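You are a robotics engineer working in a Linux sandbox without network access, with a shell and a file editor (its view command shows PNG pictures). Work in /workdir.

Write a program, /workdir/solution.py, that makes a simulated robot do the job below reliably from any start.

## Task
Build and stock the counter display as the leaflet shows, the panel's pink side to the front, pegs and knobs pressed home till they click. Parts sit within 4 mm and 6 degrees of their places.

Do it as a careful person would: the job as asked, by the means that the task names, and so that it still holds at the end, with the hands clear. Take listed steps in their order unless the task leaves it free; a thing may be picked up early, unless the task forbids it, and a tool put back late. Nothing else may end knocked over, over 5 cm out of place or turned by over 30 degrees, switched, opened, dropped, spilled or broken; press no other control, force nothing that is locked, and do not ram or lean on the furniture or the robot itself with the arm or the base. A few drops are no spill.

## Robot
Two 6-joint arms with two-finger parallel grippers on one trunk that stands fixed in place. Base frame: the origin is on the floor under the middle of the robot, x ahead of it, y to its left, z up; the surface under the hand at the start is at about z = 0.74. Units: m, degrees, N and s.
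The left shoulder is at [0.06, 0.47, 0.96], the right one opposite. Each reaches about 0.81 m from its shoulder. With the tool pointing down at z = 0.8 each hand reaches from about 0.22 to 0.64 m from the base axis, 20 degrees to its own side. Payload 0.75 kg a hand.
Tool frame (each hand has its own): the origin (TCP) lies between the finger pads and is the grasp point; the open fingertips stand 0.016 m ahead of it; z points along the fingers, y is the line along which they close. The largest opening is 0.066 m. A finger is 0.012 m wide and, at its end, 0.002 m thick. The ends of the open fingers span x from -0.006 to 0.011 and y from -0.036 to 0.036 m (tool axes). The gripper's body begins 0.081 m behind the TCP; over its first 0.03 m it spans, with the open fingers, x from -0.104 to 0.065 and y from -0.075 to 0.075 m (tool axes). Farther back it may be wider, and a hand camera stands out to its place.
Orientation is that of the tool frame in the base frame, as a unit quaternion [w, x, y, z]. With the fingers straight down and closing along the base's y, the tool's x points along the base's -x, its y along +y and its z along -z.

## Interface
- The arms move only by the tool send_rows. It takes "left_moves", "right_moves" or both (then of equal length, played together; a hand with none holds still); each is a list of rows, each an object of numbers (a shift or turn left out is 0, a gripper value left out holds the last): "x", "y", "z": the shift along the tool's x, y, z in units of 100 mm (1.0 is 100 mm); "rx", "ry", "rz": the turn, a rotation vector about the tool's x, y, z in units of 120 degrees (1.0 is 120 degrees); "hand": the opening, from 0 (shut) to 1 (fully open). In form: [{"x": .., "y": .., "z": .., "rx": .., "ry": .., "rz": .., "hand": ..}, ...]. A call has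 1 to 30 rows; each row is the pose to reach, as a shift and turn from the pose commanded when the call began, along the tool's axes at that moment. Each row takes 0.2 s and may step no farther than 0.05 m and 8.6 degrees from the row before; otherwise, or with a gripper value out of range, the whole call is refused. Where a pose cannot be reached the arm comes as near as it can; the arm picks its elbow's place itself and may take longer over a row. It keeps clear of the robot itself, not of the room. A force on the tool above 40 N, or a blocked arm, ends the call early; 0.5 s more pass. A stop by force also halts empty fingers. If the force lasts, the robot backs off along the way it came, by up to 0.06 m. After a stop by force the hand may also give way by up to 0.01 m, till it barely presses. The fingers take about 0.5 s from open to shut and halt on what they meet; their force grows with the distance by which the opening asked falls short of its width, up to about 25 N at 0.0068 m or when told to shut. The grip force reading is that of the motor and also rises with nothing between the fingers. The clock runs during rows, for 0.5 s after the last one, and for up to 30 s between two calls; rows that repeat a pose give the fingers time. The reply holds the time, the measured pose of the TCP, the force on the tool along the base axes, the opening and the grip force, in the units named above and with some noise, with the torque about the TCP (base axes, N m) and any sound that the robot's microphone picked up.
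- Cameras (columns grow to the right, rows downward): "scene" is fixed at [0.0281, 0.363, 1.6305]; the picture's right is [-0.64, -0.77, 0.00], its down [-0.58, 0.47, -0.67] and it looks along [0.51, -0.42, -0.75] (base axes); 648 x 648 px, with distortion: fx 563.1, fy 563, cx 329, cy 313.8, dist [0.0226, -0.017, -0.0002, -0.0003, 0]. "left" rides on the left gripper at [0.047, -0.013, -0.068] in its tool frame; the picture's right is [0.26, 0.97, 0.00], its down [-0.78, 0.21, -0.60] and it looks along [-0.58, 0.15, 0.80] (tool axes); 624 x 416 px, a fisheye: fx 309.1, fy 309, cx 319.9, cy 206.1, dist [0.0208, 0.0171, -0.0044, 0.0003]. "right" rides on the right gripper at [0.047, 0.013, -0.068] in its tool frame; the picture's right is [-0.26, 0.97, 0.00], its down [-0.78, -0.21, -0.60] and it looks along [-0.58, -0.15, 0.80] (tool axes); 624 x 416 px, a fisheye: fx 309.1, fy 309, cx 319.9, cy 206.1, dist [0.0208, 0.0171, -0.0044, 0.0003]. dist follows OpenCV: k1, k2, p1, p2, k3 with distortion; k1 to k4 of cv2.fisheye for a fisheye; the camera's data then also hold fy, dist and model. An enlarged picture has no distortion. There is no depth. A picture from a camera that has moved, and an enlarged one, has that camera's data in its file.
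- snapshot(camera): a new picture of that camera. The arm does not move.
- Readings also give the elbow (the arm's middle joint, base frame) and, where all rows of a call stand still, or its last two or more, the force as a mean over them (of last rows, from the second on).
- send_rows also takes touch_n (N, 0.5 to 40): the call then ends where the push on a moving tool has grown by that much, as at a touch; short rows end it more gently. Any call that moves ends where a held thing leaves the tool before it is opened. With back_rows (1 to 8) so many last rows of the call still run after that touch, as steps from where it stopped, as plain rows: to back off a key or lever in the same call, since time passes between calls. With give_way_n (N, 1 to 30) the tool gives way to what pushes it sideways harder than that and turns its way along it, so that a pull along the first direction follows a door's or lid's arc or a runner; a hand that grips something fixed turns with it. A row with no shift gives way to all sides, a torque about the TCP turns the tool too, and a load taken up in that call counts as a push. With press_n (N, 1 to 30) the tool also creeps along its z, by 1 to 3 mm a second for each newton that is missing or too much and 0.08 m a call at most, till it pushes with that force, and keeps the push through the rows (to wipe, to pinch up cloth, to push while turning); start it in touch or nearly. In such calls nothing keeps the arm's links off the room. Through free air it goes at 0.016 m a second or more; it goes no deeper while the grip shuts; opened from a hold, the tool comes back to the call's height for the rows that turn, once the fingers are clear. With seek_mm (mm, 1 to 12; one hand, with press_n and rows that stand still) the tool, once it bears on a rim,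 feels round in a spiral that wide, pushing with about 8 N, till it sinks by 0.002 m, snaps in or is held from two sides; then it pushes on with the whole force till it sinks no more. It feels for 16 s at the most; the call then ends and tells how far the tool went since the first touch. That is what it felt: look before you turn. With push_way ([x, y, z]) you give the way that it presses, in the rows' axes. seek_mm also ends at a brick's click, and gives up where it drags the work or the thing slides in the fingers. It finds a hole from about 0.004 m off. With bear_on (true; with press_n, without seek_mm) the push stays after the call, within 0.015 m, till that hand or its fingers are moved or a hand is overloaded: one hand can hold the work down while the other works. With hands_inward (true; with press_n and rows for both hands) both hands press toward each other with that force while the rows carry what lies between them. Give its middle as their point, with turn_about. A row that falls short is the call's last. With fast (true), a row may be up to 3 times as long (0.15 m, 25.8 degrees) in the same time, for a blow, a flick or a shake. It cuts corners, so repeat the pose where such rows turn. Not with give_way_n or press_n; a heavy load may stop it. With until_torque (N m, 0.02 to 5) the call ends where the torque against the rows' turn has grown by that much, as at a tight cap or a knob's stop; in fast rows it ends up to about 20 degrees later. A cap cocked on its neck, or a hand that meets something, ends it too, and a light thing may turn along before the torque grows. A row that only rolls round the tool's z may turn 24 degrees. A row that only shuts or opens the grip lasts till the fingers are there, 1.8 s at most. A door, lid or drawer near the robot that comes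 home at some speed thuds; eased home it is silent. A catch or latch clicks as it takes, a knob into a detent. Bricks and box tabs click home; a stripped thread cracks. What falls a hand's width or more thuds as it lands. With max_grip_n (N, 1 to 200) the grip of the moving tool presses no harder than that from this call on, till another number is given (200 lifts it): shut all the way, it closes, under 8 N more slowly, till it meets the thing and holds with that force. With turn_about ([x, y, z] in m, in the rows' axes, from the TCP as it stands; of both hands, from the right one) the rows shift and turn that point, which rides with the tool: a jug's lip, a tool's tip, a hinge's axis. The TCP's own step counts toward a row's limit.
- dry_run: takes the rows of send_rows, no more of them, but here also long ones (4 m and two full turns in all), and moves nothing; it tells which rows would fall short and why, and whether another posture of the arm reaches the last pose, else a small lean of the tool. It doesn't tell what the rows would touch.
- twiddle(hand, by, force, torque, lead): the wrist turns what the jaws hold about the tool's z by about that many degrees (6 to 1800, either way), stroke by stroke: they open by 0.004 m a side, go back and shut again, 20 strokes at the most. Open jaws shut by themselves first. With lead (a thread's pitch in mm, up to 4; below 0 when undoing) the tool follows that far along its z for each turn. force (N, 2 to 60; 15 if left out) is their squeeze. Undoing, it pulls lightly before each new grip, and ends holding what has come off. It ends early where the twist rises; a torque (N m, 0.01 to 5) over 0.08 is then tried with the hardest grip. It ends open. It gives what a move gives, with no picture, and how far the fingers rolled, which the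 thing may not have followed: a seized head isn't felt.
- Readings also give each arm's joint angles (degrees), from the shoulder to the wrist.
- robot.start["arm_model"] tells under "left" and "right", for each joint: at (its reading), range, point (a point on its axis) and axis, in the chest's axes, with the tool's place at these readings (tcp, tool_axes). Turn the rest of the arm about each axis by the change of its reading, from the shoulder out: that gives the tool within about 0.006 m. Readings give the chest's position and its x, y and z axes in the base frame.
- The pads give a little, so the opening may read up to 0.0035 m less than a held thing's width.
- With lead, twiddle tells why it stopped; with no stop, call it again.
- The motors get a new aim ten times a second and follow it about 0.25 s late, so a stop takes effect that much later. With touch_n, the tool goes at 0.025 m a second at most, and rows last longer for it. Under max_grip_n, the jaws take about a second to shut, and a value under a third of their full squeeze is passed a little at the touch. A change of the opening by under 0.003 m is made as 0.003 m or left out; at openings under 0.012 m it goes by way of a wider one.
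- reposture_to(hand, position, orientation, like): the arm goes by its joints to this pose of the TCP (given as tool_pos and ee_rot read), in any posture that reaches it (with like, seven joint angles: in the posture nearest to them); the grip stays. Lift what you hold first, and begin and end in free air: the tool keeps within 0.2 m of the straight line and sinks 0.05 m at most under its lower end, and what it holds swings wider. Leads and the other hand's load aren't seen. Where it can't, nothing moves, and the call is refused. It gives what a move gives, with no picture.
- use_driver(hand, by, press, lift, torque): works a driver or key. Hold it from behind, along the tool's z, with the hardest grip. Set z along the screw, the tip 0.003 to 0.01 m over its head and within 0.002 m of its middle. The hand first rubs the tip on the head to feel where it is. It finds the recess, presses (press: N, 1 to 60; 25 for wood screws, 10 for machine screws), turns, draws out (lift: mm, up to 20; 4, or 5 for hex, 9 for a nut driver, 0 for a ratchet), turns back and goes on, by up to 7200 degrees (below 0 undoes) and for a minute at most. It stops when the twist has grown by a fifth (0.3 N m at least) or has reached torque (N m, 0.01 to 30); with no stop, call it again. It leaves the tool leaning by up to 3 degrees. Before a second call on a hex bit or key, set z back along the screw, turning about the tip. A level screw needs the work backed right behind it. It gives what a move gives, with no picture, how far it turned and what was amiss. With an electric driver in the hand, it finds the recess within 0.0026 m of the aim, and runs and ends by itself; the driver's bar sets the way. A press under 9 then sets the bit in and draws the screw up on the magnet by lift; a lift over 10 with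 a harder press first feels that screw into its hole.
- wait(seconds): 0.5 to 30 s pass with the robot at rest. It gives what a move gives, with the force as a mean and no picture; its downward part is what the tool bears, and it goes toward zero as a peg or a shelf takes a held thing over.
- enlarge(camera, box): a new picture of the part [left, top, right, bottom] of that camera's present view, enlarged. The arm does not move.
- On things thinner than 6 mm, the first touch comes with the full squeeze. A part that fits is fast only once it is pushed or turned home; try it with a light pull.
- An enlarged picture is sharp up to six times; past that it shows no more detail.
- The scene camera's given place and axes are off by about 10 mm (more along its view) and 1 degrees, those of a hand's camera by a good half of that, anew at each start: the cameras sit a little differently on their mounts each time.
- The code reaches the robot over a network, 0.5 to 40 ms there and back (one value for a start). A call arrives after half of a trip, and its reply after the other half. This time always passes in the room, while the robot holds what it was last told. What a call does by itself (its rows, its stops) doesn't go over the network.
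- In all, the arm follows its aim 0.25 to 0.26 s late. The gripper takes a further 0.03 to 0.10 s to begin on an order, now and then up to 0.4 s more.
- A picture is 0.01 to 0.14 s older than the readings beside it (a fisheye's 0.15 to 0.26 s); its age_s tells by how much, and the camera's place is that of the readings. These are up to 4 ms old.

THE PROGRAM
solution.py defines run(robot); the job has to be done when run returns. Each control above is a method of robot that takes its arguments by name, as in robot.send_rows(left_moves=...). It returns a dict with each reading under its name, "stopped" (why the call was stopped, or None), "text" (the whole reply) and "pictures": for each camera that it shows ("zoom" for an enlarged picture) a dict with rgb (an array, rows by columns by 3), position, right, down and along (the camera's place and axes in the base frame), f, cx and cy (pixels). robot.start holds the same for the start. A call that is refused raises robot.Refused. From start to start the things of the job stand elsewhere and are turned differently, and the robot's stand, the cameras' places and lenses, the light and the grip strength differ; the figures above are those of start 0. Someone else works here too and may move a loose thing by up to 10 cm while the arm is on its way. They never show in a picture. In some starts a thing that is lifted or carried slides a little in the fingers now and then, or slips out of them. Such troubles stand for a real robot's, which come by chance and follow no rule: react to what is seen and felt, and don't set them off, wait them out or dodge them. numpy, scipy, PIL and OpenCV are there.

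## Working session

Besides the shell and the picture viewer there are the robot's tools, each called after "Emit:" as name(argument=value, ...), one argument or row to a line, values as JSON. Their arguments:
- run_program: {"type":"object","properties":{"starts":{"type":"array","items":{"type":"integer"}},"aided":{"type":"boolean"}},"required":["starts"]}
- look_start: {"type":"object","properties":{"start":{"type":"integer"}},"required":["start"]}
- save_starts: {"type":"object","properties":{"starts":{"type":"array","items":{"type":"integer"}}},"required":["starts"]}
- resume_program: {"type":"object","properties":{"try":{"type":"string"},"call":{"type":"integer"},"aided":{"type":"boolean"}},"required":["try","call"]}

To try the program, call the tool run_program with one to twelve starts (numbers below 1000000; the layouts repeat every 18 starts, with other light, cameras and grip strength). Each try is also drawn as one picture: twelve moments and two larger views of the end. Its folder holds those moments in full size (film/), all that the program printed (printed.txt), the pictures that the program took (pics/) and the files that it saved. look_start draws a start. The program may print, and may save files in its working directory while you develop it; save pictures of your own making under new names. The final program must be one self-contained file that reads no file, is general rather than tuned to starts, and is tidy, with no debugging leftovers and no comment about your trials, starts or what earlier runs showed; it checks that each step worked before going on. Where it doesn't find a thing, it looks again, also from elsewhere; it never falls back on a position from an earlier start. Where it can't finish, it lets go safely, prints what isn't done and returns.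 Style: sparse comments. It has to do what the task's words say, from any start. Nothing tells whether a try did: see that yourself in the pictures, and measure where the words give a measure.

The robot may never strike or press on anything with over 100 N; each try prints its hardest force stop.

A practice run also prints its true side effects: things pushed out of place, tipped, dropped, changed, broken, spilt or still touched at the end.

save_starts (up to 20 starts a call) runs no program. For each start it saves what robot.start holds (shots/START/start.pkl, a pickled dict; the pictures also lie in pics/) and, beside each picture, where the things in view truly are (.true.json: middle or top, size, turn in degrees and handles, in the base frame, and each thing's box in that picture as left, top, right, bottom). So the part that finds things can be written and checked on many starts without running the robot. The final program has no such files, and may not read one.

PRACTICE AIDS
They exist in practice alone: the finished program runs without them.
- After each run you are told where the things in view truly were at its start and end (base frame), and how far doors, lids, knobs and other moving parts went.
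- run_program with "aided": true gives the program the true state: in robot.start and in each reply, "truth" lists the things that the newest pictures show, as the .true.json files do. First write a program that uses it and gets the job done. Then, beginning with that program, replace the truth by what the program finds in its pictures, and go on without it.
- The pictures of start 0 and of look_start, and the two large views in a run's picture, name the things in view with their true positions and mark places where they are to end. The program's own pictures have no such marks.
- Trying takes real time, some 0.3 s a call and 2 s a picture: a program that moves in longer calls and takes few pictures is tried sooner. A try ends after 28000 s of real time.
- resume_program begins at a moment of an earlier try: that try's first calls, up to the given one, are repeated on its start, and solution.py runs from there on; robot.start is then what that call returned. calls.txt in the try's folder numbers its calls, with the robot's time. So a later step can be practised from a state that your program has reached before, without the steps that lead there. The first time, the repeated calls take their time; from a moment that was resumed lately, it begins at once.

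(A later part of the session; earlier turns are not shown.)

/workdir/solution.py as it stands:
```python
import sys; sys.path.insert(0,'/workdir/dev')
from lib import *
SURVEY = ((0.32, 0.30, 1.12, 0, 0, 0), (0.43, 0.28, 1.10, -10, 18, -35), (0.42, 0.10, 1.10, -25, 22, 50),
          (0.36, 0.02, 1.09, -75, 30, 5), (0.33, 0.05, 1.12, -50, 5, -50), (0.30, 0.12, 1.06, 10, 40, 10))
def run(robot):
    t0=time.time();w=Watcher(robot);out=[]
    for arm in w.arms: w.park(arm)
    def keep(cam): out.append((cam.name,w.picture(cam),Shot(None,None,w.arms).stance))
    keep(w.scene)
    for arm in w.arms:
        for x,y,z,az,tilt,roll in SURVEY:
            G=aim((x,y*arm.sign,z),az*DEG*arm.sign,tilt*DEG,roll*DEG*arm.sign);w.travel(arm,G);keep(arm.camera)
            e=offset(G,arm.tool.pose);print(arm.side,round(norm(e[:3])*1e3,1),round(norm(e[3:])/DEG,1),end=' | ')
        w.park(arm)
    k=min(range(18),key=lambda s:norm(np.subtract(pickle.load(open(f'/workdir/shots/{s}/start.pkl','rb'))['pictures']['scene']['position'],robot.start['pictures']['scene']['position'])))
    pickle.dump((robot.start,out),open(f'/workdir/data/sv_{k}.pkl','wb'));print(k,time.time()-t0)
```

```bash
cd /workdir; wc -l src/*.py dev/*.py solution.py; cat src/01_math.py src/02_parts.py
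```

```text
  284 src/01_math.py
  103 src/02_parts.py
  204 src/03_vision.py
   91 src/04_belief.py
  153 src/05_arm.py
  225 src/06_motion.py
  192 src/07_looking.py
   11 dev/an0.py
   31 dev/an1.py
   11 dev/an2.py
   30 dev/an3.py
   13 dev/an4.py
   38 dev/c1.py
    9 dev/e1.py
   38 dev/f1.py
   45 dev/f2.py
   30 dev/f3.py
   15 dev/h1.py
   14 dev/h2.py
  123 dev/k0.py
   79 dev/lib.py
   60 dev/m0.py
   31 dev/m1.py
   18 dev/m2.py
   10 dev/m3.py
   15 dev/m4.py
   16 solution.py
 1889 total
"""Builds and stocks the counter display with two arms, guided by its own pictures."""
import itertools

import cv2
import numpy as np
from scipy.sparse.csgraph import dijkstra
from scipy.spatial import ConvexHull
from scipy.spatial.distance import cdist
from scipy.spatial.transform import Rotation

MM = 1e-3
DEG = np.pi / 180
X, Y, Z = np.eye(3)
TABLE = 0.74
RNG = np.random.default_rng(0)


class Trouble(Exception):
    """A step that did not work."""


# ---------------------------------------------------------------- geometry

def unit(v):
    v = np.asarray(v, float)
    return v / np.maximum(np.linalg.norm(v, axis=-1, keepdims=True), 1e-12)


def norm(v):
    return np.linalg.norm(v, axis=-1)


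def rot(vector):
    return Rotation.from_rotvec(vector).as_matrix()


def rotvec(matrix):
    return Rotation.from_matrix(matrix).as_rotvec()


def pose(position=(0, 0, 0), rotation=np.eye(3)):
    m = np.zeros(np.broadcast_shapes(np.shape(position)[:-1], np.shape(rotation)[:-2]) + (4, 4))
    m[..., :3, :3], m[..., :3, 3], m[..., 3, 3] = rotation, position, 1
    return m


def turn(vector):
    return pose(rotation=rot(vector))


def spin(axis, angles):
    """Rotation matrices about one of the coordinate axes."""
    i, j = (axis + 1) % 3, (axis + 2) % 3
    m = np.zeros(np.shape(angles) + (3, 3))
    m[..., axis, axis] = 1
    m[..., i, i] = m[..., j, j] = np.cos(angles)
    m[..., j, i], m[..., i, j] = np.sin(angles), -np.sin(angles)
    return m


def inv(m):
    back = np.swapaxes(m[..., :3, :3], -1, -2)
    return pose(-(back @ m[..., :3, 3:])[..., 0], back)


def apply(m, points):
    if np.ndim(points) == 1:
        return m[..., :3, :3] @ np.asarray(points) + m[..., :3, 3]
    return np.asarray(points) @ np.swapaxes(m[..., :3, :3], -1, -2) + m[..., None, :3, 3]


def nudge(twist):
    return pose(twist[:3], rot(twist[3:]))


def offset(a, b):
    """The shift and turn, in a's axes, that lead from pose a to pose b."""
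    d = inv(a) @ b
    return np.r_[d[:3, 3], rotvec(d[:3, :3])]


def shifted(m, shift):
    return pose(shift) @ m


def adjoint(m):
    """Carries a twist from the frame m to the frame in which m is given."""
    r = m[:3, :3]
    return np.block([[r, np.cross(m[:3, 3], r.T).T], [np.zeros((3, 3)), r]])


def frame(position, z, y):
    z = unit(z)
    y = unit(y - z * (y * z).sum(-1, keepdims=True))
    return pose(position, np.stack(np.broadcast_arrays(np.cross(y, z), y, z), -1))


def between(a, b, shares):
    """Poses on the straight way from a to b."""
    shares = np.asarray(shares, float)[:, None]
    return pose(a[:3, 3] + shares * (b - a)[:3, 3], a[:3, :3] @ rot(shares * offset(a, b)[3:]))


def alignment(a, b):
    """The smallest rotation that takes direction a to direction b."""
    return rot(unit(np.cross(a, b) + 1e-9 * np.cross(a, (0.3, 0.5, 0.8))) * angle_between(a, b))


def grid(*axes):
    return np.stack(np.meshgrid(*axes, indexing="ij"), -1).reshape(-1, len(axes))


def variances(shift, twist):
    """A covariance from spreads in mm and degrees."""
    return np.diag(np.r_[np.ones(3) * shift * MM, np.ones(3) * twist * DEG] ** 2)


def heading(angle):
    return np.stack([np.cos(angle), np.sin(angle), np.zeros(np.shape(angle))], -1)


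def bearing(v):
    return np.arctan2(v[..., 1], v[..., 0])


def wrap(angle):
    return (angle + np.pi) % (2 * np.pi) - np.pi


def angle_between(a, b):
    return np.arccos(np.clip((unit(a) * unit(b)).sum(-1), -1, 1))


def aim(position, azimuth, tilt, roll=0.0):
    """A tool pose that points down, leaned by tilt towards azimuth and rolled about itself."""
    return pose(position, spin(2, azimuth) @ spin(1, np.pi - tilt) @ spin(2, roll))


# ---------------------------------------------------------------- shapes

class Solid:
    """A convex piece, kept as half spaces."""

    def __init__(self, corners):
        self.corners = np.asarray(corners, float)
        planes = ConvexHull(self.corners).equations
        self.planes = planes[np.unique(planes.round(6), axis=0, return_index=True)[1]]
        self.centre = (self.corners.min(0) + self.corners.max(0)) / 2
        self.radius = norm(self.corners - self.centre).max()

    def distance(self, points):
        return (points @ self.planes[:, :3].T + self.planes[:, 3]).max(-1)

    def blocks(self, points, eye):
        """Whether the piece lies between each point and the eye."""
        way = eye - points
        along = np.clip(((self.centre - points) * way).sum(1) / (way * way).sum(1), 0, 1)
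        near = norm(points + along[:, None] * way - self.centre) < self.radius
        height = points[near] @ self.planes[:, :3].T + self.planes[:, 3]
        slope = way[near] @ self.planes[:, :3].T
        t = -height / np.where(abs(slope) < 1e-12, 1e-12, slope)
        enter = np.where(slope <= -1e-12, t, 0).max(1, initial=0)
        leave = np.where(slope > -1e-12, t, 1).min(1, initial=1)
        near[near] = enter < leave
        return near


class Shape:
    """A part's solids, and the edges and round outlines by which a picture shows it. Sizes in mm."""

    def __init__(self, colour, spacing=1.0):
        self.colour, self.spacing = colour, spacing * MM
        self.solids, self.rods, self.balls = [], [], []
        self.marks = np.zeros((0, 4, 3))  # point, tangent and the normals of the two faces
        self.groups = np.zeros(0, int)

    def _add(self, marks):
        self.marks = np.concatenate([self.marks, marks])
        self.groups = np.r_[self.groups, np.full(len(marks), self.groups.max(initial=-1) + 1)]
        return self

    def edge(self, a, b, first, second):
        a, b = np.array(a) * MM, np.array(b) * MM
        n = max(2, int(norm(b - a) / self.spacing))
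        return self._add(np.array([[a + (b - a) * (i + 0.5) / n, unit(b - a), unit(first), unit(second)]
                                   for i in range(n)]))

    def block(self, corners, edges=True):
        solid = Solid(np.array(corners) * MM)
        self.solids.append(solid)
        on = abs(solid.corners @ solid.planes[:, :3].T + solid.planes[:, 3]) < 1e-7
        for i, j in itertools.combinations(range(len(solid.planes)), 2):
            ends = solid.corners[on[:, i] & on[:, j]] / MM
            if edges and len(ends) == 2:
                self.edge(*ends, solid.planes[i, :3], solid.planes[j, :3])
        return self

    def box(self, xs, ys, zs, edges=True):
        return self.block(list(itertools.product(xs, ys, zs)), edges)

    def ring(self, centre, face, radius, wall=1):
        """A round edge on a face; wall is 1 for the end of a rod and -1 for the rim of a hole."""
        spokes = ring_of(face, max(16, int(2 * np.pi * radius * MM / self.spacing)))
        for arc in np.array_split(spokes, 4):
            self._add(np.array([[(np.array(centre) + radius * s) * MM, np.cross(face, s), face, wall * s]
                                for s in arc]))
        return self

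    def rod(self, a, b, radius, rims=(True, True)):
        a, b = np.array(a, float), np.array(b, float)
        axis = unit(b - a)
        self.solids.append(Solid([(end + radius * s) * MM for end in (a, b) for s in ring_of(axis, 12)]))
        self.rods.append((a * MM, b * MM, radius * MM))
        for end, face, rim in zip((a, b), (-axis, axis), rims):
            if rim:
                self.ring(end, face, radius)
        return self

    def ball(self, centre, radius, floor=-np.inf):
        ways = unit([w for w in itertools.product((-1, 0, 1), repeat=3) if any(w)])
        corners = np.array(centre) + radius * ways
        corners[:, 2] = np.maximum(corners[:, 2], floor)
        self.solids.append(Solid(corners * MM))
        self.balls.append((np.array(centre) * MM, radius * MM, floor * MM))
        return self

    def distance(self, points):
        return np.min([s.distance(points) for s in self.solids], axis=0)

    def beads(self):
        """Small spheres (x, y, z, radius) that stand in for the shape while it is carried."""
        beads = [np.r_[centre, radius] for centre, radius, _ in self.balls]
        for a, b, radius in self.rods:
            beads += [np.r_[c, radius] for c in np.linspace(a, b, int(norm(b - a) / radius) + 2)[1:-1]]
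        for solid in self.solids:
            on = abs(solid.corners @ solid.planes[:, :3].T + solid.planes[:, 3]) < 1e-7
            for i, j in itertools.combinations(range(len(on)), 2):
                a, b = solid.corners[[i, j]]
                if (on[i] & on[j]).sum() > 1:
                    beads += [np.r_[c, 0] for c in np.linspace(a, b, int(norm(b - a) / 0.012) + 2)]
        beads = np.array(beads)
        return beads[np.unique((beads / 0.004).round(), axis=0, return_index=True)[1]]

    def joined(self):
        """Drops the edges that lie in a joint between two pieces; holes are added after this."""
        point, _, first, second = self.marks.transpose(1, 0, 2)
        keep = (self.distance(point + 2e-4 * (first - 0.3 * second)) > 0) & \
               (self.distance(point + 2e-4 * (second - 0.3 * first)) > 0)
        self.marks, self.groups = self.marks[keep], self.groups[keep]
        return self

    def outline(self, eye):
        """Edge marks and their groups as seen from eye, round outlines included."""
        marks, groups = [self.marks], [self.groups]

        def add(points, tangents, normals):
            lean = 1e-3 * unit(eye - points)
            marks.append(np.stack([points, tangents, normals + lean, normals - lean], 1))
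            groups.append(np.full(len(points), 1000 + len(groups)))

        for a, b, radius in self.rods:
            axis = unit(b - a)
            across = (eye - a) - axis * np.dot(eye - a, axis)
            if norm(across) > 1.05 * radius:
                c = radius / norm(across)
                n = max(2, int(norm(b - a) / self.spacing))
                spine = a + (b - a) * ((np.arange(n) + 0.5) / n)[:, None]
                for side in (-1, 1):
                    normal = c * unit(across) + side * np.sqrt(1 - c * c) * np.cross(axis, unit(across))
                    add(spine + radius * normal, np.tile(axis, (n, 1)), np.tile(normal, (n, 1)))
        for centre, radius, floor in self.balls:
            way, c = unit(eye - centre), radius / norm(eye - centre)
            for arc in np.array_split(ring_of(way, int(2 * np.pi * radius / self.spacing)), 4):
                normals = c * way + np.sqrt(1 - c * c) * arc
                keep = (centre + radius * normals)[:, 2] > floor
                add((centre + radius * normals)[keep], np.cross(way, arc)[keep], normals[keep])
        return np.concatenate(marks), np.concatenate(groups)


def ring_of(axis, n):
    a = unit(np.cross(axis, X if abs(axis[0]) < 0.8 else Y))
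    angles = (np.arange(n) * 2 * np.pi / n)[:, None]
    return a * np.cos(angles) + np.cross(axis, a) * np.sin(angles)


# ---------------------------------------------------------------- the parts (mm)

BASE_HEIGHT, SOCKET_U, SOCKET_V = 34.0, 141.7, 48.0
WELLS, WELL_V, WELL_DEPTH = (-75.0, 0.0, 75.0), -40.0, 12.0
POST_HEIGHT, TENON_X, TENON_LENGTH = 180.0, 4.0, 30.0
PANEL_HEIGHT, HEADER_HEIGHT = 131.0, 50.0
HOLES, HOLE_DROP = (-96.0, -32.0, 32.0, 96.0), 16.5
CARD_HOLE = 14.5
KNOB_FLAT = 11.0


def base_shape():
    """x runs along the base, y to its rear; the origin is the middle of its top."""
    shape = Shape("white", 2.0).box((-165, 165), (-75, 75), (-BASE_HEIGHT, 0))
    for u in (-SOCKET_U, SOCKET_U):
        for a, b in ((X, Y), (Y, -X), (-X, -Y), (-Y, X)):
            middle = np.array([u, SOCKET_V, 0]) + 8.0 * a
            shape.edge(middle - 8.0 * b, middle + 8.0 * b, Z, -a)
    for u in WELLS:
        shape.ring((u, WELL_V, 0), Z, 22.0, -1)
    return shape


def post_shape():
    """x is the way the groove opens; the origin is the foot of the dowel."""
    foot = -POST_HEIGHT
    shape = Shape("wood", 1.5).box((-8, 8), (-11, 11), (foot, 0))
    for s in (-1, 1):
        shape.block([(x, s * y, z) for x in (8, 15.7) for y, z in ((11, 0), (4.5, 0), (3, -4), (3, foot), (11, foot))])
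    shape.box((TENON_X - 7.5, TENON_X + 7.5), (-7.5, 7.5), (foot - TENON_LENGTH, foot))
    return shape.joined().rod((0, 0, 0), (0, 0, 8), 3.0, (False, False)).ring((0, 0, 9.5), Z, 2.3)


def panel_shape():
    """x runs along the panel, y to its rear; the origin is the middle of its top edge."""
    shape = Shape("pink", 1.5).box((-136.5, 136.5), (-2.5, 2.5), (-PANEL_HEIGHT, 0))
    for u in HOLES:
        shape.ring((u, -2.5, -HOLE_DROP), -Y, 3.3, -1)
    return shape


def header_shape():
    return Shape("white", 2.0).box((-136.5, 136.5), (-2.5, 2.5), (-HEADER_HEIGHT, 0))


def peg_shape():
    """z runs towards the stub; the origin is the face of the collar that meets the panel."""
    shape = Shape("steel", 0.7).rod((0, 0, -3), (0, 0, 0), 9.5).rod((0, 0, -43), (0, 0, -3), 4.75, (False, False))
    return shape.rod((0, 0, 0), (0, 0, 4.5), 3.8, (False, False)).ball((0, 0, -46.5), 5.8)


def card_shape(colour):
    """y runs to the card's back; the origin is the middle of its hole."""
    shape = Shape(colour, 1.0).box((-24, 24), (-1, 1), (CARD_HOLE - 82, CARD_HOLE))
    shape.box((-28, 28), (-5, 5), (CARD_HOLE - 72, CARD_HOLE - 42), edges=False).joined()
    return shape.ring((0, -1, 0), -Y, 7.5, -1).ring((0, 1, 0), Y, 7.5, -1)


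def knob_shape():
    """The origin is the middle of the ball; the hole opens towards -z."""
    return Shape("pink", 1.0).ball((0, 0, 0), 14, -KNOB_FLAT)


def tub_shape(colour):
    """The origin is the middle of the lid's top."""
    shape = Shape(colour, 1.0).rod((0, 0, -9), (0, 0, 0), 21)
    shape.solids.append(Solid([(z * Z + 20 * s) * MM for z in (-42, -9) for s in ring_of(Z, 12)]))
    return shape


def fingers_shape(width):
    """The fingers' outline as the hand's own camera sees it, in the tool frame."""
    shape = Shape("finger", 0.8)
    corners = np.array([(13.5, 12.0, -8), (8.7, 1.5, 16), (8.7, 0, 16), (-1.1, -0.15, 15.65), (-11.8, 2.8, -14)])
    front, back, inner, outer = (1, 0, 0.35), (-1, 0, 0.33), (0, -1, -0.08), (0, 1, 0.3)
    for side in (-1, 1):
        flip = np.array([1, side, 1])
        line = (corners + Y * width / MM / 2) * flip
        for i, (first, second) in enumerate(((front, outer), (front, Z), (inner, Z), (inner, back))):
            shape.edge(line[i], line[i + 1], flip * first, flip * second)
    return shape


def finger_beads():
    """Spheres that fill one finger, whose tip's inner face lies at y = 0."""
    beads = []
    for z in (15, 12, 8.5, 4, -1.5, -8, -16, -26, -38, -50, -64):
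        left, right = np.interp(z, (-64, -52, -14, 16), (-22, -29, -11.8, -1.1)), np.interp(z, (-64, -52, -35, 16), (22, 33, 21, 8.7))
        inner, outer = 0.094 * (16 - z), np.interp(z, (-64, -40, -8, 16), (28, 24, 12, 1.5))
        radius = (outer - inner) / 2
        count = int((right - left) / max(1.6 * radius, 3.5)) + 1
        beads += [(x, inner + radius, z, radius) for x in np.linspace(left + radius, right - radius, count)]
    return np.array(beads) * MM


def palm_beads(side):
    """Spheres that fill the gripper's body, both cameras and the wrist."""
    beads = [(x, y, -84, 15) for x in (-8, 5) for y in np.linspace(-64, 64, 9)]
    beads += [(x, 0, -110, 27) for x in (-18, 0)] + [(-52, 0, -122, 17), (26, 0, -94, 14)]
    beads += [(x, y, z, 15) for x, z in ((-72, -123), (-78, -108), (-93, -115), (-94, -105)) for y in (-10, 10)]
    beads += [(55, -15 * side, -77, 13), (38, -10 * side, -84, 9), (0, 0, -150, 40), (0, 0, -195, 36)]
    return np.array(beads) * MM
```

```bash
cd /workdir; cat src/03_vision.py src/04_belief.py
```

```text
# ---------------------------------------------------------------- pictures

TABLE_COLOUR = np.array([0.795, 1.0, 0.835])
COLOURS = {  # hue and its half width, then the ranges of saturation and brightness
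    "pink": (338, 15, 0.22, 0.85, 0.15, 9), "red": (357, 9, 0.55, 9, 0.15, 9),
    "orange": (21, 11, 0.62, 9, 0.35, 9), "wood": (34, 17, 0.27, 0.70, 0.10, 9),
    "yellow": (50, 11, 0.62, 9, 0.20, 9), "green": (108, 20, 0.42, 9, 0.25, 9),
    "blue": (208, 17, 0.45, 9, 0.15, 9), "purple": (268, 22, 0.38, 9, 0.12, 9),
    "table": (135, 40, 0.10, 0.40, 0.12, 9), "white": (0, 999, -9, 0.13, 0.42, 9),
    "steel": (0, 999, -9, 0.13, 0.22, 9), "black": (0, 999, -9, 0.16, -9, 9), "finger": (0, 999, -9, 9, -9, 0.26)}


def likeness(hsv, colour):
    hue, width, s0, s1, v0, v1 = COLOURS[colour]
    h, s, v = hsv[..., 0], hsv[..., 1], hsv[..., 2]
    margins = ((width - abs((h - hue + 180) % 360 - 180)) / 8, (s - s0) / 0.08, (s1 - s) / 0.08,
               (v - v0) / 0.1, (v1 - v) / 0.1)
    return np.clip(0.5 + np.min(margins, axis=0), 0, 1)


def camera_pose(picture):
    u, _, v = np.linalg.svd(np.column_stack([picture["right"], picture["down"], picture["along"]]))
    return pose(picture["position"], u @ v)


class View:
    """One picture with its lens; points and rays are in the camera's own axes."""

    def __init__(self, picture, gain=1.0):
        self.rgb = np.minimum(picture["rgb"] * (gain / 255), np.min(gain)).astype(np.float32)
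        self.height, self.width = self.rgb.shape[:2]
        self.focal = np.array([picture["f"], picture.get("fy", picture["f"])])
        self.middle = np.array([picture["cx"], picture["cy"]])
        self.fisheye = picture.get("model") == "fisheye"
        self.dist = np.asarray(picture.get("dist", np.zeros(4)), float)
        self.hsv = cv2.cvtColor(cv2.GaussianBlur(self.rgb, (0, 0), 0.8), cv2.COLOR_RGB2HSV)
        self.cache = {}

    def _bend(self, radius):
        k = self.dist
        if self.fisheye:
            t2 = radius ** 2
            return radius * (1 + t2 * (k[0] + t2 * (k[1] + t2 * (k[2] + t2 * k[3]))))
        r2 = np.minimum(radius ** 2, 2.5)
        return radius * (1 + r2 * (k[0] + r2 * k[1]))

    def project(self, points):
        side = np.maximum(norm(points[..., :2]), 1e-12)
        depth = points[..., 2]
        radius = np.minimum(np.arctan2(side, depth), 1.6) if self.fisheye else side / np.maximum(depth, 1e-4)
        return points[..., :2] * (self._bend(radius) / side)[..., None] * self.focal + self.middle

    def rays(self, pixels):
        flat = (np.asarray(pixels, float) - self.middle) / self.focal
        bent = np.maximum(norm(flat), 1e-12)
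        radius = bent
        for _ in range(5):
            radius = radius * bent / self._bend(radius)
        angle = radius if self.fisheye else np.arctan(radius)
        return np.concatenate([flat * (np.sin(angle) / bent)[..., None], np.cos(angle)[..., None]], -1)

    def shows(self, pixels, border=3):
        inside = ((pixels >= border) & (pixels <= [self.width - 1 - border, self.height - 1 - border])).all(-1)
        return inside & (norm(pixels - self.middle) < 1.08 * self.focal[0]) if self.fisheye else inside

    def like(self, colour):
        if colour not in self.cache:
            self.cache[colour] = likeness(self.hsv, colour).astype(np.float32)
        return self.cache[colour]

    def layers(self, colour, level):
        """Likeness, its slope and the colour slope's tensor, at a blur that doubles with the level."""
        if (colour, level) not in self.cache:
            image = np.dstack([self.like(colour), np.sqrt(self.rgb)])
            for _ in range(level):
                image = cv2.pyrDown(image)
            image = cv2.GaussianBlur(image, (0, 0), 1.0)
            gx, gy = (cv2.Sobel(image, cv2.CV_32F, *order) * 0.375 for order in ((1, 0), (0, 1)))
            tensor = [(a[..., 1:] * b[..., 1:]).sum(-1) for a, b in ((gx, gx), (gx, gy), (gy, gy))]
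            near = cv2.dilate(image[..., 0], np.ones((3, 3)))
            self.cache[colour, level] = np.dstack([near, gx[..., 0], gy[..., 0]] + tensor)
        return self.cache[colour, level]

    def sample(self, image, pixels):
        pixels = pixels.astype(np.float32)
        return cv2.remap(image, pixels[..., 0], pixels[..., 1], cv2.INTER_LINEAR, borderMode=cv2.BORDER_REPLICATE)


class Sight:
    """The edges of a shape that a view should show, if the shape lies at `place` before the camera."""

    def __init__(self, view, shape, place, hidden, most=420):
        self.view, self.shape = view, shape
        eye = inv(place)[:3, 3]
        marks, groups = shape.outline(eye)
        to_eye = unit(eye - marks[:, 0])
        facing = (marks[:, 2:] * to_eye[:, None]).sum(-1) > 0
        pixels = view.project(apply(place, marks[:, 0]))
        keep = np.flatnonzero(facing.any(1) & view.shows(pixels) & (norm(np.cross(marks[:, 1], to_eye)) > 0.15))
        step = 3.0
        while True:
            cells = np.column_stack([groups[keep], pixels[keep] // step])
            keep = keep[np.unique(cells, axis=0, return_index=True)[1]]
            if len(keep) <= 1.5 * most:
                break
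            step *= 1.5
        lifted = marks[keep, 0] + 4e-4 * unit(marks[keep, 2] + marks[keep, 3])
        covered = hidden(apply(place, lifted))
        for solid in shape.solids:
            covered |= solid.blocks(lifted, eye)
        keep = keep[~covered]
        self.marks, self.groups, self.border = marks[keep], groups[keep], ~facing[keep].all(1)
        self.index = keep
        self.move(place)

    def move(self, place):
        """Pixels, outward normals and how the pixels follow a twist of the shape."""
        point, tangent, first, second = self.marks.transpose(1, 0, 2)
        self.pixels = self.view.project(apply(place, point))
        slope = np.stack([self.view.project(apply(place, point + 1e-5 * e)) - self.pixels for e in np.eye(3)], -1) / 1e-5
        self.along = unit((slope @ tangent[..., None])[..., 0])
        self.normals = self.along[:, ::-1] * [1, -1]
        outward = (slope @ (first + second)[..., None])[..., 0]
        self.normals *= np.where((outward * self.normals).sum(1) < 0, -1, 1)[:, None]
        self.follow = np.concatenate([slope, np.cross(point[:, None], slope)], -1)
        self.across = (self.normals[:, None] @ self.follow)[:, 0]

    def search(self, spread):
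        """The twist, of those that `spread` allows, that best lays the edges on the picture."""
        values, vectors = np.linalg.eigh(spread)
        root = vectors * np.sqrt(np.maximum(values, 1e-14))
        some = RNG.permutation(len(self.pixels))[:170]
        follow, across = self.follow[some] @ root, self.across[some] @ root
        nx, ny = self.normals[some].T
        weights = np.array([0 * nx, -nx * self.border[some], -ny * self.border[some]], np.float32).T
        squares = np.array([nx * nx, 2 * nx * ny, ny * ny], np.float32).T
        scatter = 1.3 * np.sqrt((across ** 2).sum(1).mean())
        if scatter < 1.5:
            return np.zeros(6)
        guesses = np.vstack([np.zeros(6), 1.3 * RNG.normal(size=(1400, 6))])
        level = int(np.clip(np.log2(max(scatter, 1) / 2.2), 0, 5))
        for level in [level] + [k for k in range(level, -1, -1) for _ in range(2)]:
            layers = self.view.layers(self.shape.colour, level)
            at = np.rint((self.pixels[some] + np.einsum("nij,kj->kni", follow, guesses)) / 2 ** level).astype(int)
            got = layers[np.clip(at[..., 1], 0, layers.shape[0] - 1), np.clip(at[..., 0], 0, layers.shape[1] - 1)]
            sharp = np.maximum((got[..., 3:] * squares).sum(-1), 0)
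            sharp *= sharp / (got[..., 3] + got[..., 5] + 1e-6)
            score = 0.7 * np.clip((got[..., :3] * weights).sum(-1), -0.3, 0.8) \
                + (0.3 + 0.7 * got[..., 0]) * np.sqrt(sharp) / (np.sqrt(sharp) + 0.07)
            best = guesses[np.argsort(0.003 * (guesses ** 2).sum(1) - score.mean(1))[:24]]
            blur = np.linalg.inv(np.eye(6) * 3 + across.T @ across / len(some) * 6 / (1.1 * 2 ** level) ** 2)
            noise = RNG.multivariate_normal(np.zeros(6), blur + 0.15 * np.cov(best.T), 600, method="eigh")
            guesses = np.vstack([best, best[RNG.integers(0, 24, 600)] + noise])
        return root @ best[0]

    def measure(self, reach):
        """For each mark, how far the nearest clear edge lies along its normal, and how clear it is."""
        steps = np.arange(-reach - 1.5, reach + 1.6, 0.5)
        line = self.pixels[:, None] + steps[:, None] * self.normals[:, None]
        colour = np.mean([self.view.sample(self.view.rgb, line + k * self.along[:, None]) for k in (-1.5, 0, 1.5)], 0)
        contrast = norm(colour[:, 4:] - colour[:, :-4]) / (0.25 + colour.mean((1, 2)))[:, None]
        peak = (contrast[:, 1:-1] >= contrast[:, :-2]) & (contrast[:, 1:-1] > contrast[:, 2:])
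        steps = steps[3:-3]
        pick = np.argmax(peak * np.sqrt(contrast[:, 1:-1]) * np.exp(-0.5 * (steps / reach) ** 2), axis=1)
        rows = np.arange(len(pick))
        a, b, c = (contrast[rows, pick + k] for k in range(3))
        found = steps[pick] + 0.25 * np.clip((c - a) / (2 * b - a - c + 1e-9), -1, 1)
        sides = self.pixels[:, None] + (found[:, None] + [-4, -2, 2])[..., None] * self.normals[:, None]
        own = self.view.sample(self.view.like(self.shape.colour), sides)
        own = np.maximum(own[:, :2].max(1), own[:, 2] * ~self.border)
        return found, peak[rows, pick] * np.clip((b - 0.035) / 0.09, 0, 1) * (0.25 + 0.75 * own)


def match(view, shape, place, spread, hidden):
    """Fits a shape to a view. Gives the evidence on its twist (matrix, vector), the share of its
    edges that the picture bears out, and their number."""
    sight = Sight(view, shape, place, hidden)
    if len(sight.pixels) < 12:
        return None
    twist = sight.search(spread)
    sight = Sight(view, shape, place @ nudge(twist), hidden)
    if len(sight.pixels) < 12:
        return None
    _, group, counts = np.unique(sight.groups, return_inverse=True, return_counts=True)
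    variance = (0.35 ** 2 + (0.1 * MM * norm(sight.across[:, :3])) ** 2) * (1 + counts[group] / 4)
    halo = 0.0  # bright things look a little larger
    for reach, scale in ((4, 2.0), (3, 1.2), (2, 0.8), (2, 0.6)):
        found, clear = sight.measure(reach)
        rows = np.column_stack([sight.across, sight.border])
        wanted = found + sight.across @ twist
        for _ in range(3):
            miss = wanted - rows @ np.r_[twist, halo]
            weight = clear / (1 + (miss / scale) ** 2) ** 1.5 / variance
            h, g = rows.T @ (rows * weight[:, None]), rows.T @ (weight * wanted)
            h[6, 6] += 1 / 0.3 ** 2
            info, pull = h[:6, :6] - np.outer(h[6, :6], h[6, :6]) / h[6, 6], g[:6] - h[6, :6] * g[6] / h[6, 6]
            twist = spread @ np.linalg.solve(np.eye(6) + info @ spread, pull)
            halo = (g[6] - h[6, :6] @ twist) / h[6, 6]
        sight.move(place @ nudge(twist))
    good = np.minimum(2 * clear, 1) * (abs(miss) < 1.2)
    sight.good = good
    return info, pull, good.mean(), good.sum(), twist, sight


# ---------------------------------------------------------------- what is believed

class Belief:
    """One Gaussian over small corrections to every uncertain pose and joint."""

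    def __init__(self, size=270):
        self.cov = np.zeros((size, size))
        self.members = []

    def enrol(self, member, count):
        first = self.members[-1].slot.stop if self.members else 0
        self.members.append(member)
        return slice(first, first + count)

    def reset(self, slot, cov):
        self.cov[slot], self.cov[:, slot] = 0, 0
        self.cov[slot, slot] = cov

    def rewrite(self, slot, rows):
        self.cov[slot] = rows @ self.cov
        self.cov[:, slot] = self.cov @ rows.T

    def learn(self, rows, info, pull, floor):
        shared = self.cov @ rows.T
        gain = shared @ np.linalg.inv(np.eye(len(rows)) + info @ (rows @ shared + floor))
        self.cov -= gain @ info @ shared.T
        self.cov = (self.cov + self.cov.T) / 2
        step = gain @ pull
        for member in self.members:
            member.correct(step[member.slot])

    def save(self):
        return self.cov.copy(), [(member, dict(vars(member))) for member in self.members]

    def restore(self, saved):
        self.cov = saved[0].copy()
        for member, state in saved[1]:
            vars(member).update(state)


class Body:
    """An uncertain pose, given in the room or in another body."""

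    def __init__(self, belief, name, shape=None):
        self.belief, self.name, self.shape = belief, name, shape
        self.slot = belief.enrol(self, 6)
        self.parent, self.local, self.known = None, np.eye(4), False
        self.beads = shape.beads() if shape else None

    @property
    def pose(self):
        return self.parent.pose @ self.local if self.parent else self.local

    @property
    def position(self):
        return self.pose[:3, 3]

    def correct(self, step):
        if step.any():
            self.local = self.local @ nudge(step)

    def slope(self):
        """How this body's twist in the room follows the belief's corrections."""
        rows = self.parent.slope() if self.parent else np.zeros((6, len(self.belief.cov)))
        rows[:, self.slot] += adjoint(self.pose)
        return rows

    def slope_from(self, other):
        return adjoint(inv(self.pose)) @ (self.slope() - (other.slope() if other else 0))

    def put(self, place, cov, parent=None, about=None):
        """Starts afresh at a pose in the room; cov is given in the frame `about`."""
        self.parent, self.known = parent, True
        self.local = inv(parent.pose) @ place if parent else place
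        self.belief.reset(self.slot, 0)
        self.loosen(cov, about)

    def loosen(self, cov, about=None):
        carry = np.eye(6) if about is None else adjoint(inv(self.pose) @ about)
        self.belief.cov[self.slot, self.slot] += carry @ cov @ carry.T

    def attach(self, parent):
        place = self.pose
        self.belief.rewrite(self.slot, self.slope_from(parent))
        self.parent, self.local = parent, inv(parent.pose) @ place if parent else place

    def doubt(self, other, point=(0, 0, 0)):
        """The covariance of a point of this body against another body, in the room's axes."""
        rows = self.pose[:3, :3] @ (adjoint(inv(pose(point))) @ self.slope_from(other))[:3]
        return rows @ self.belief.cov @ rows.T
```

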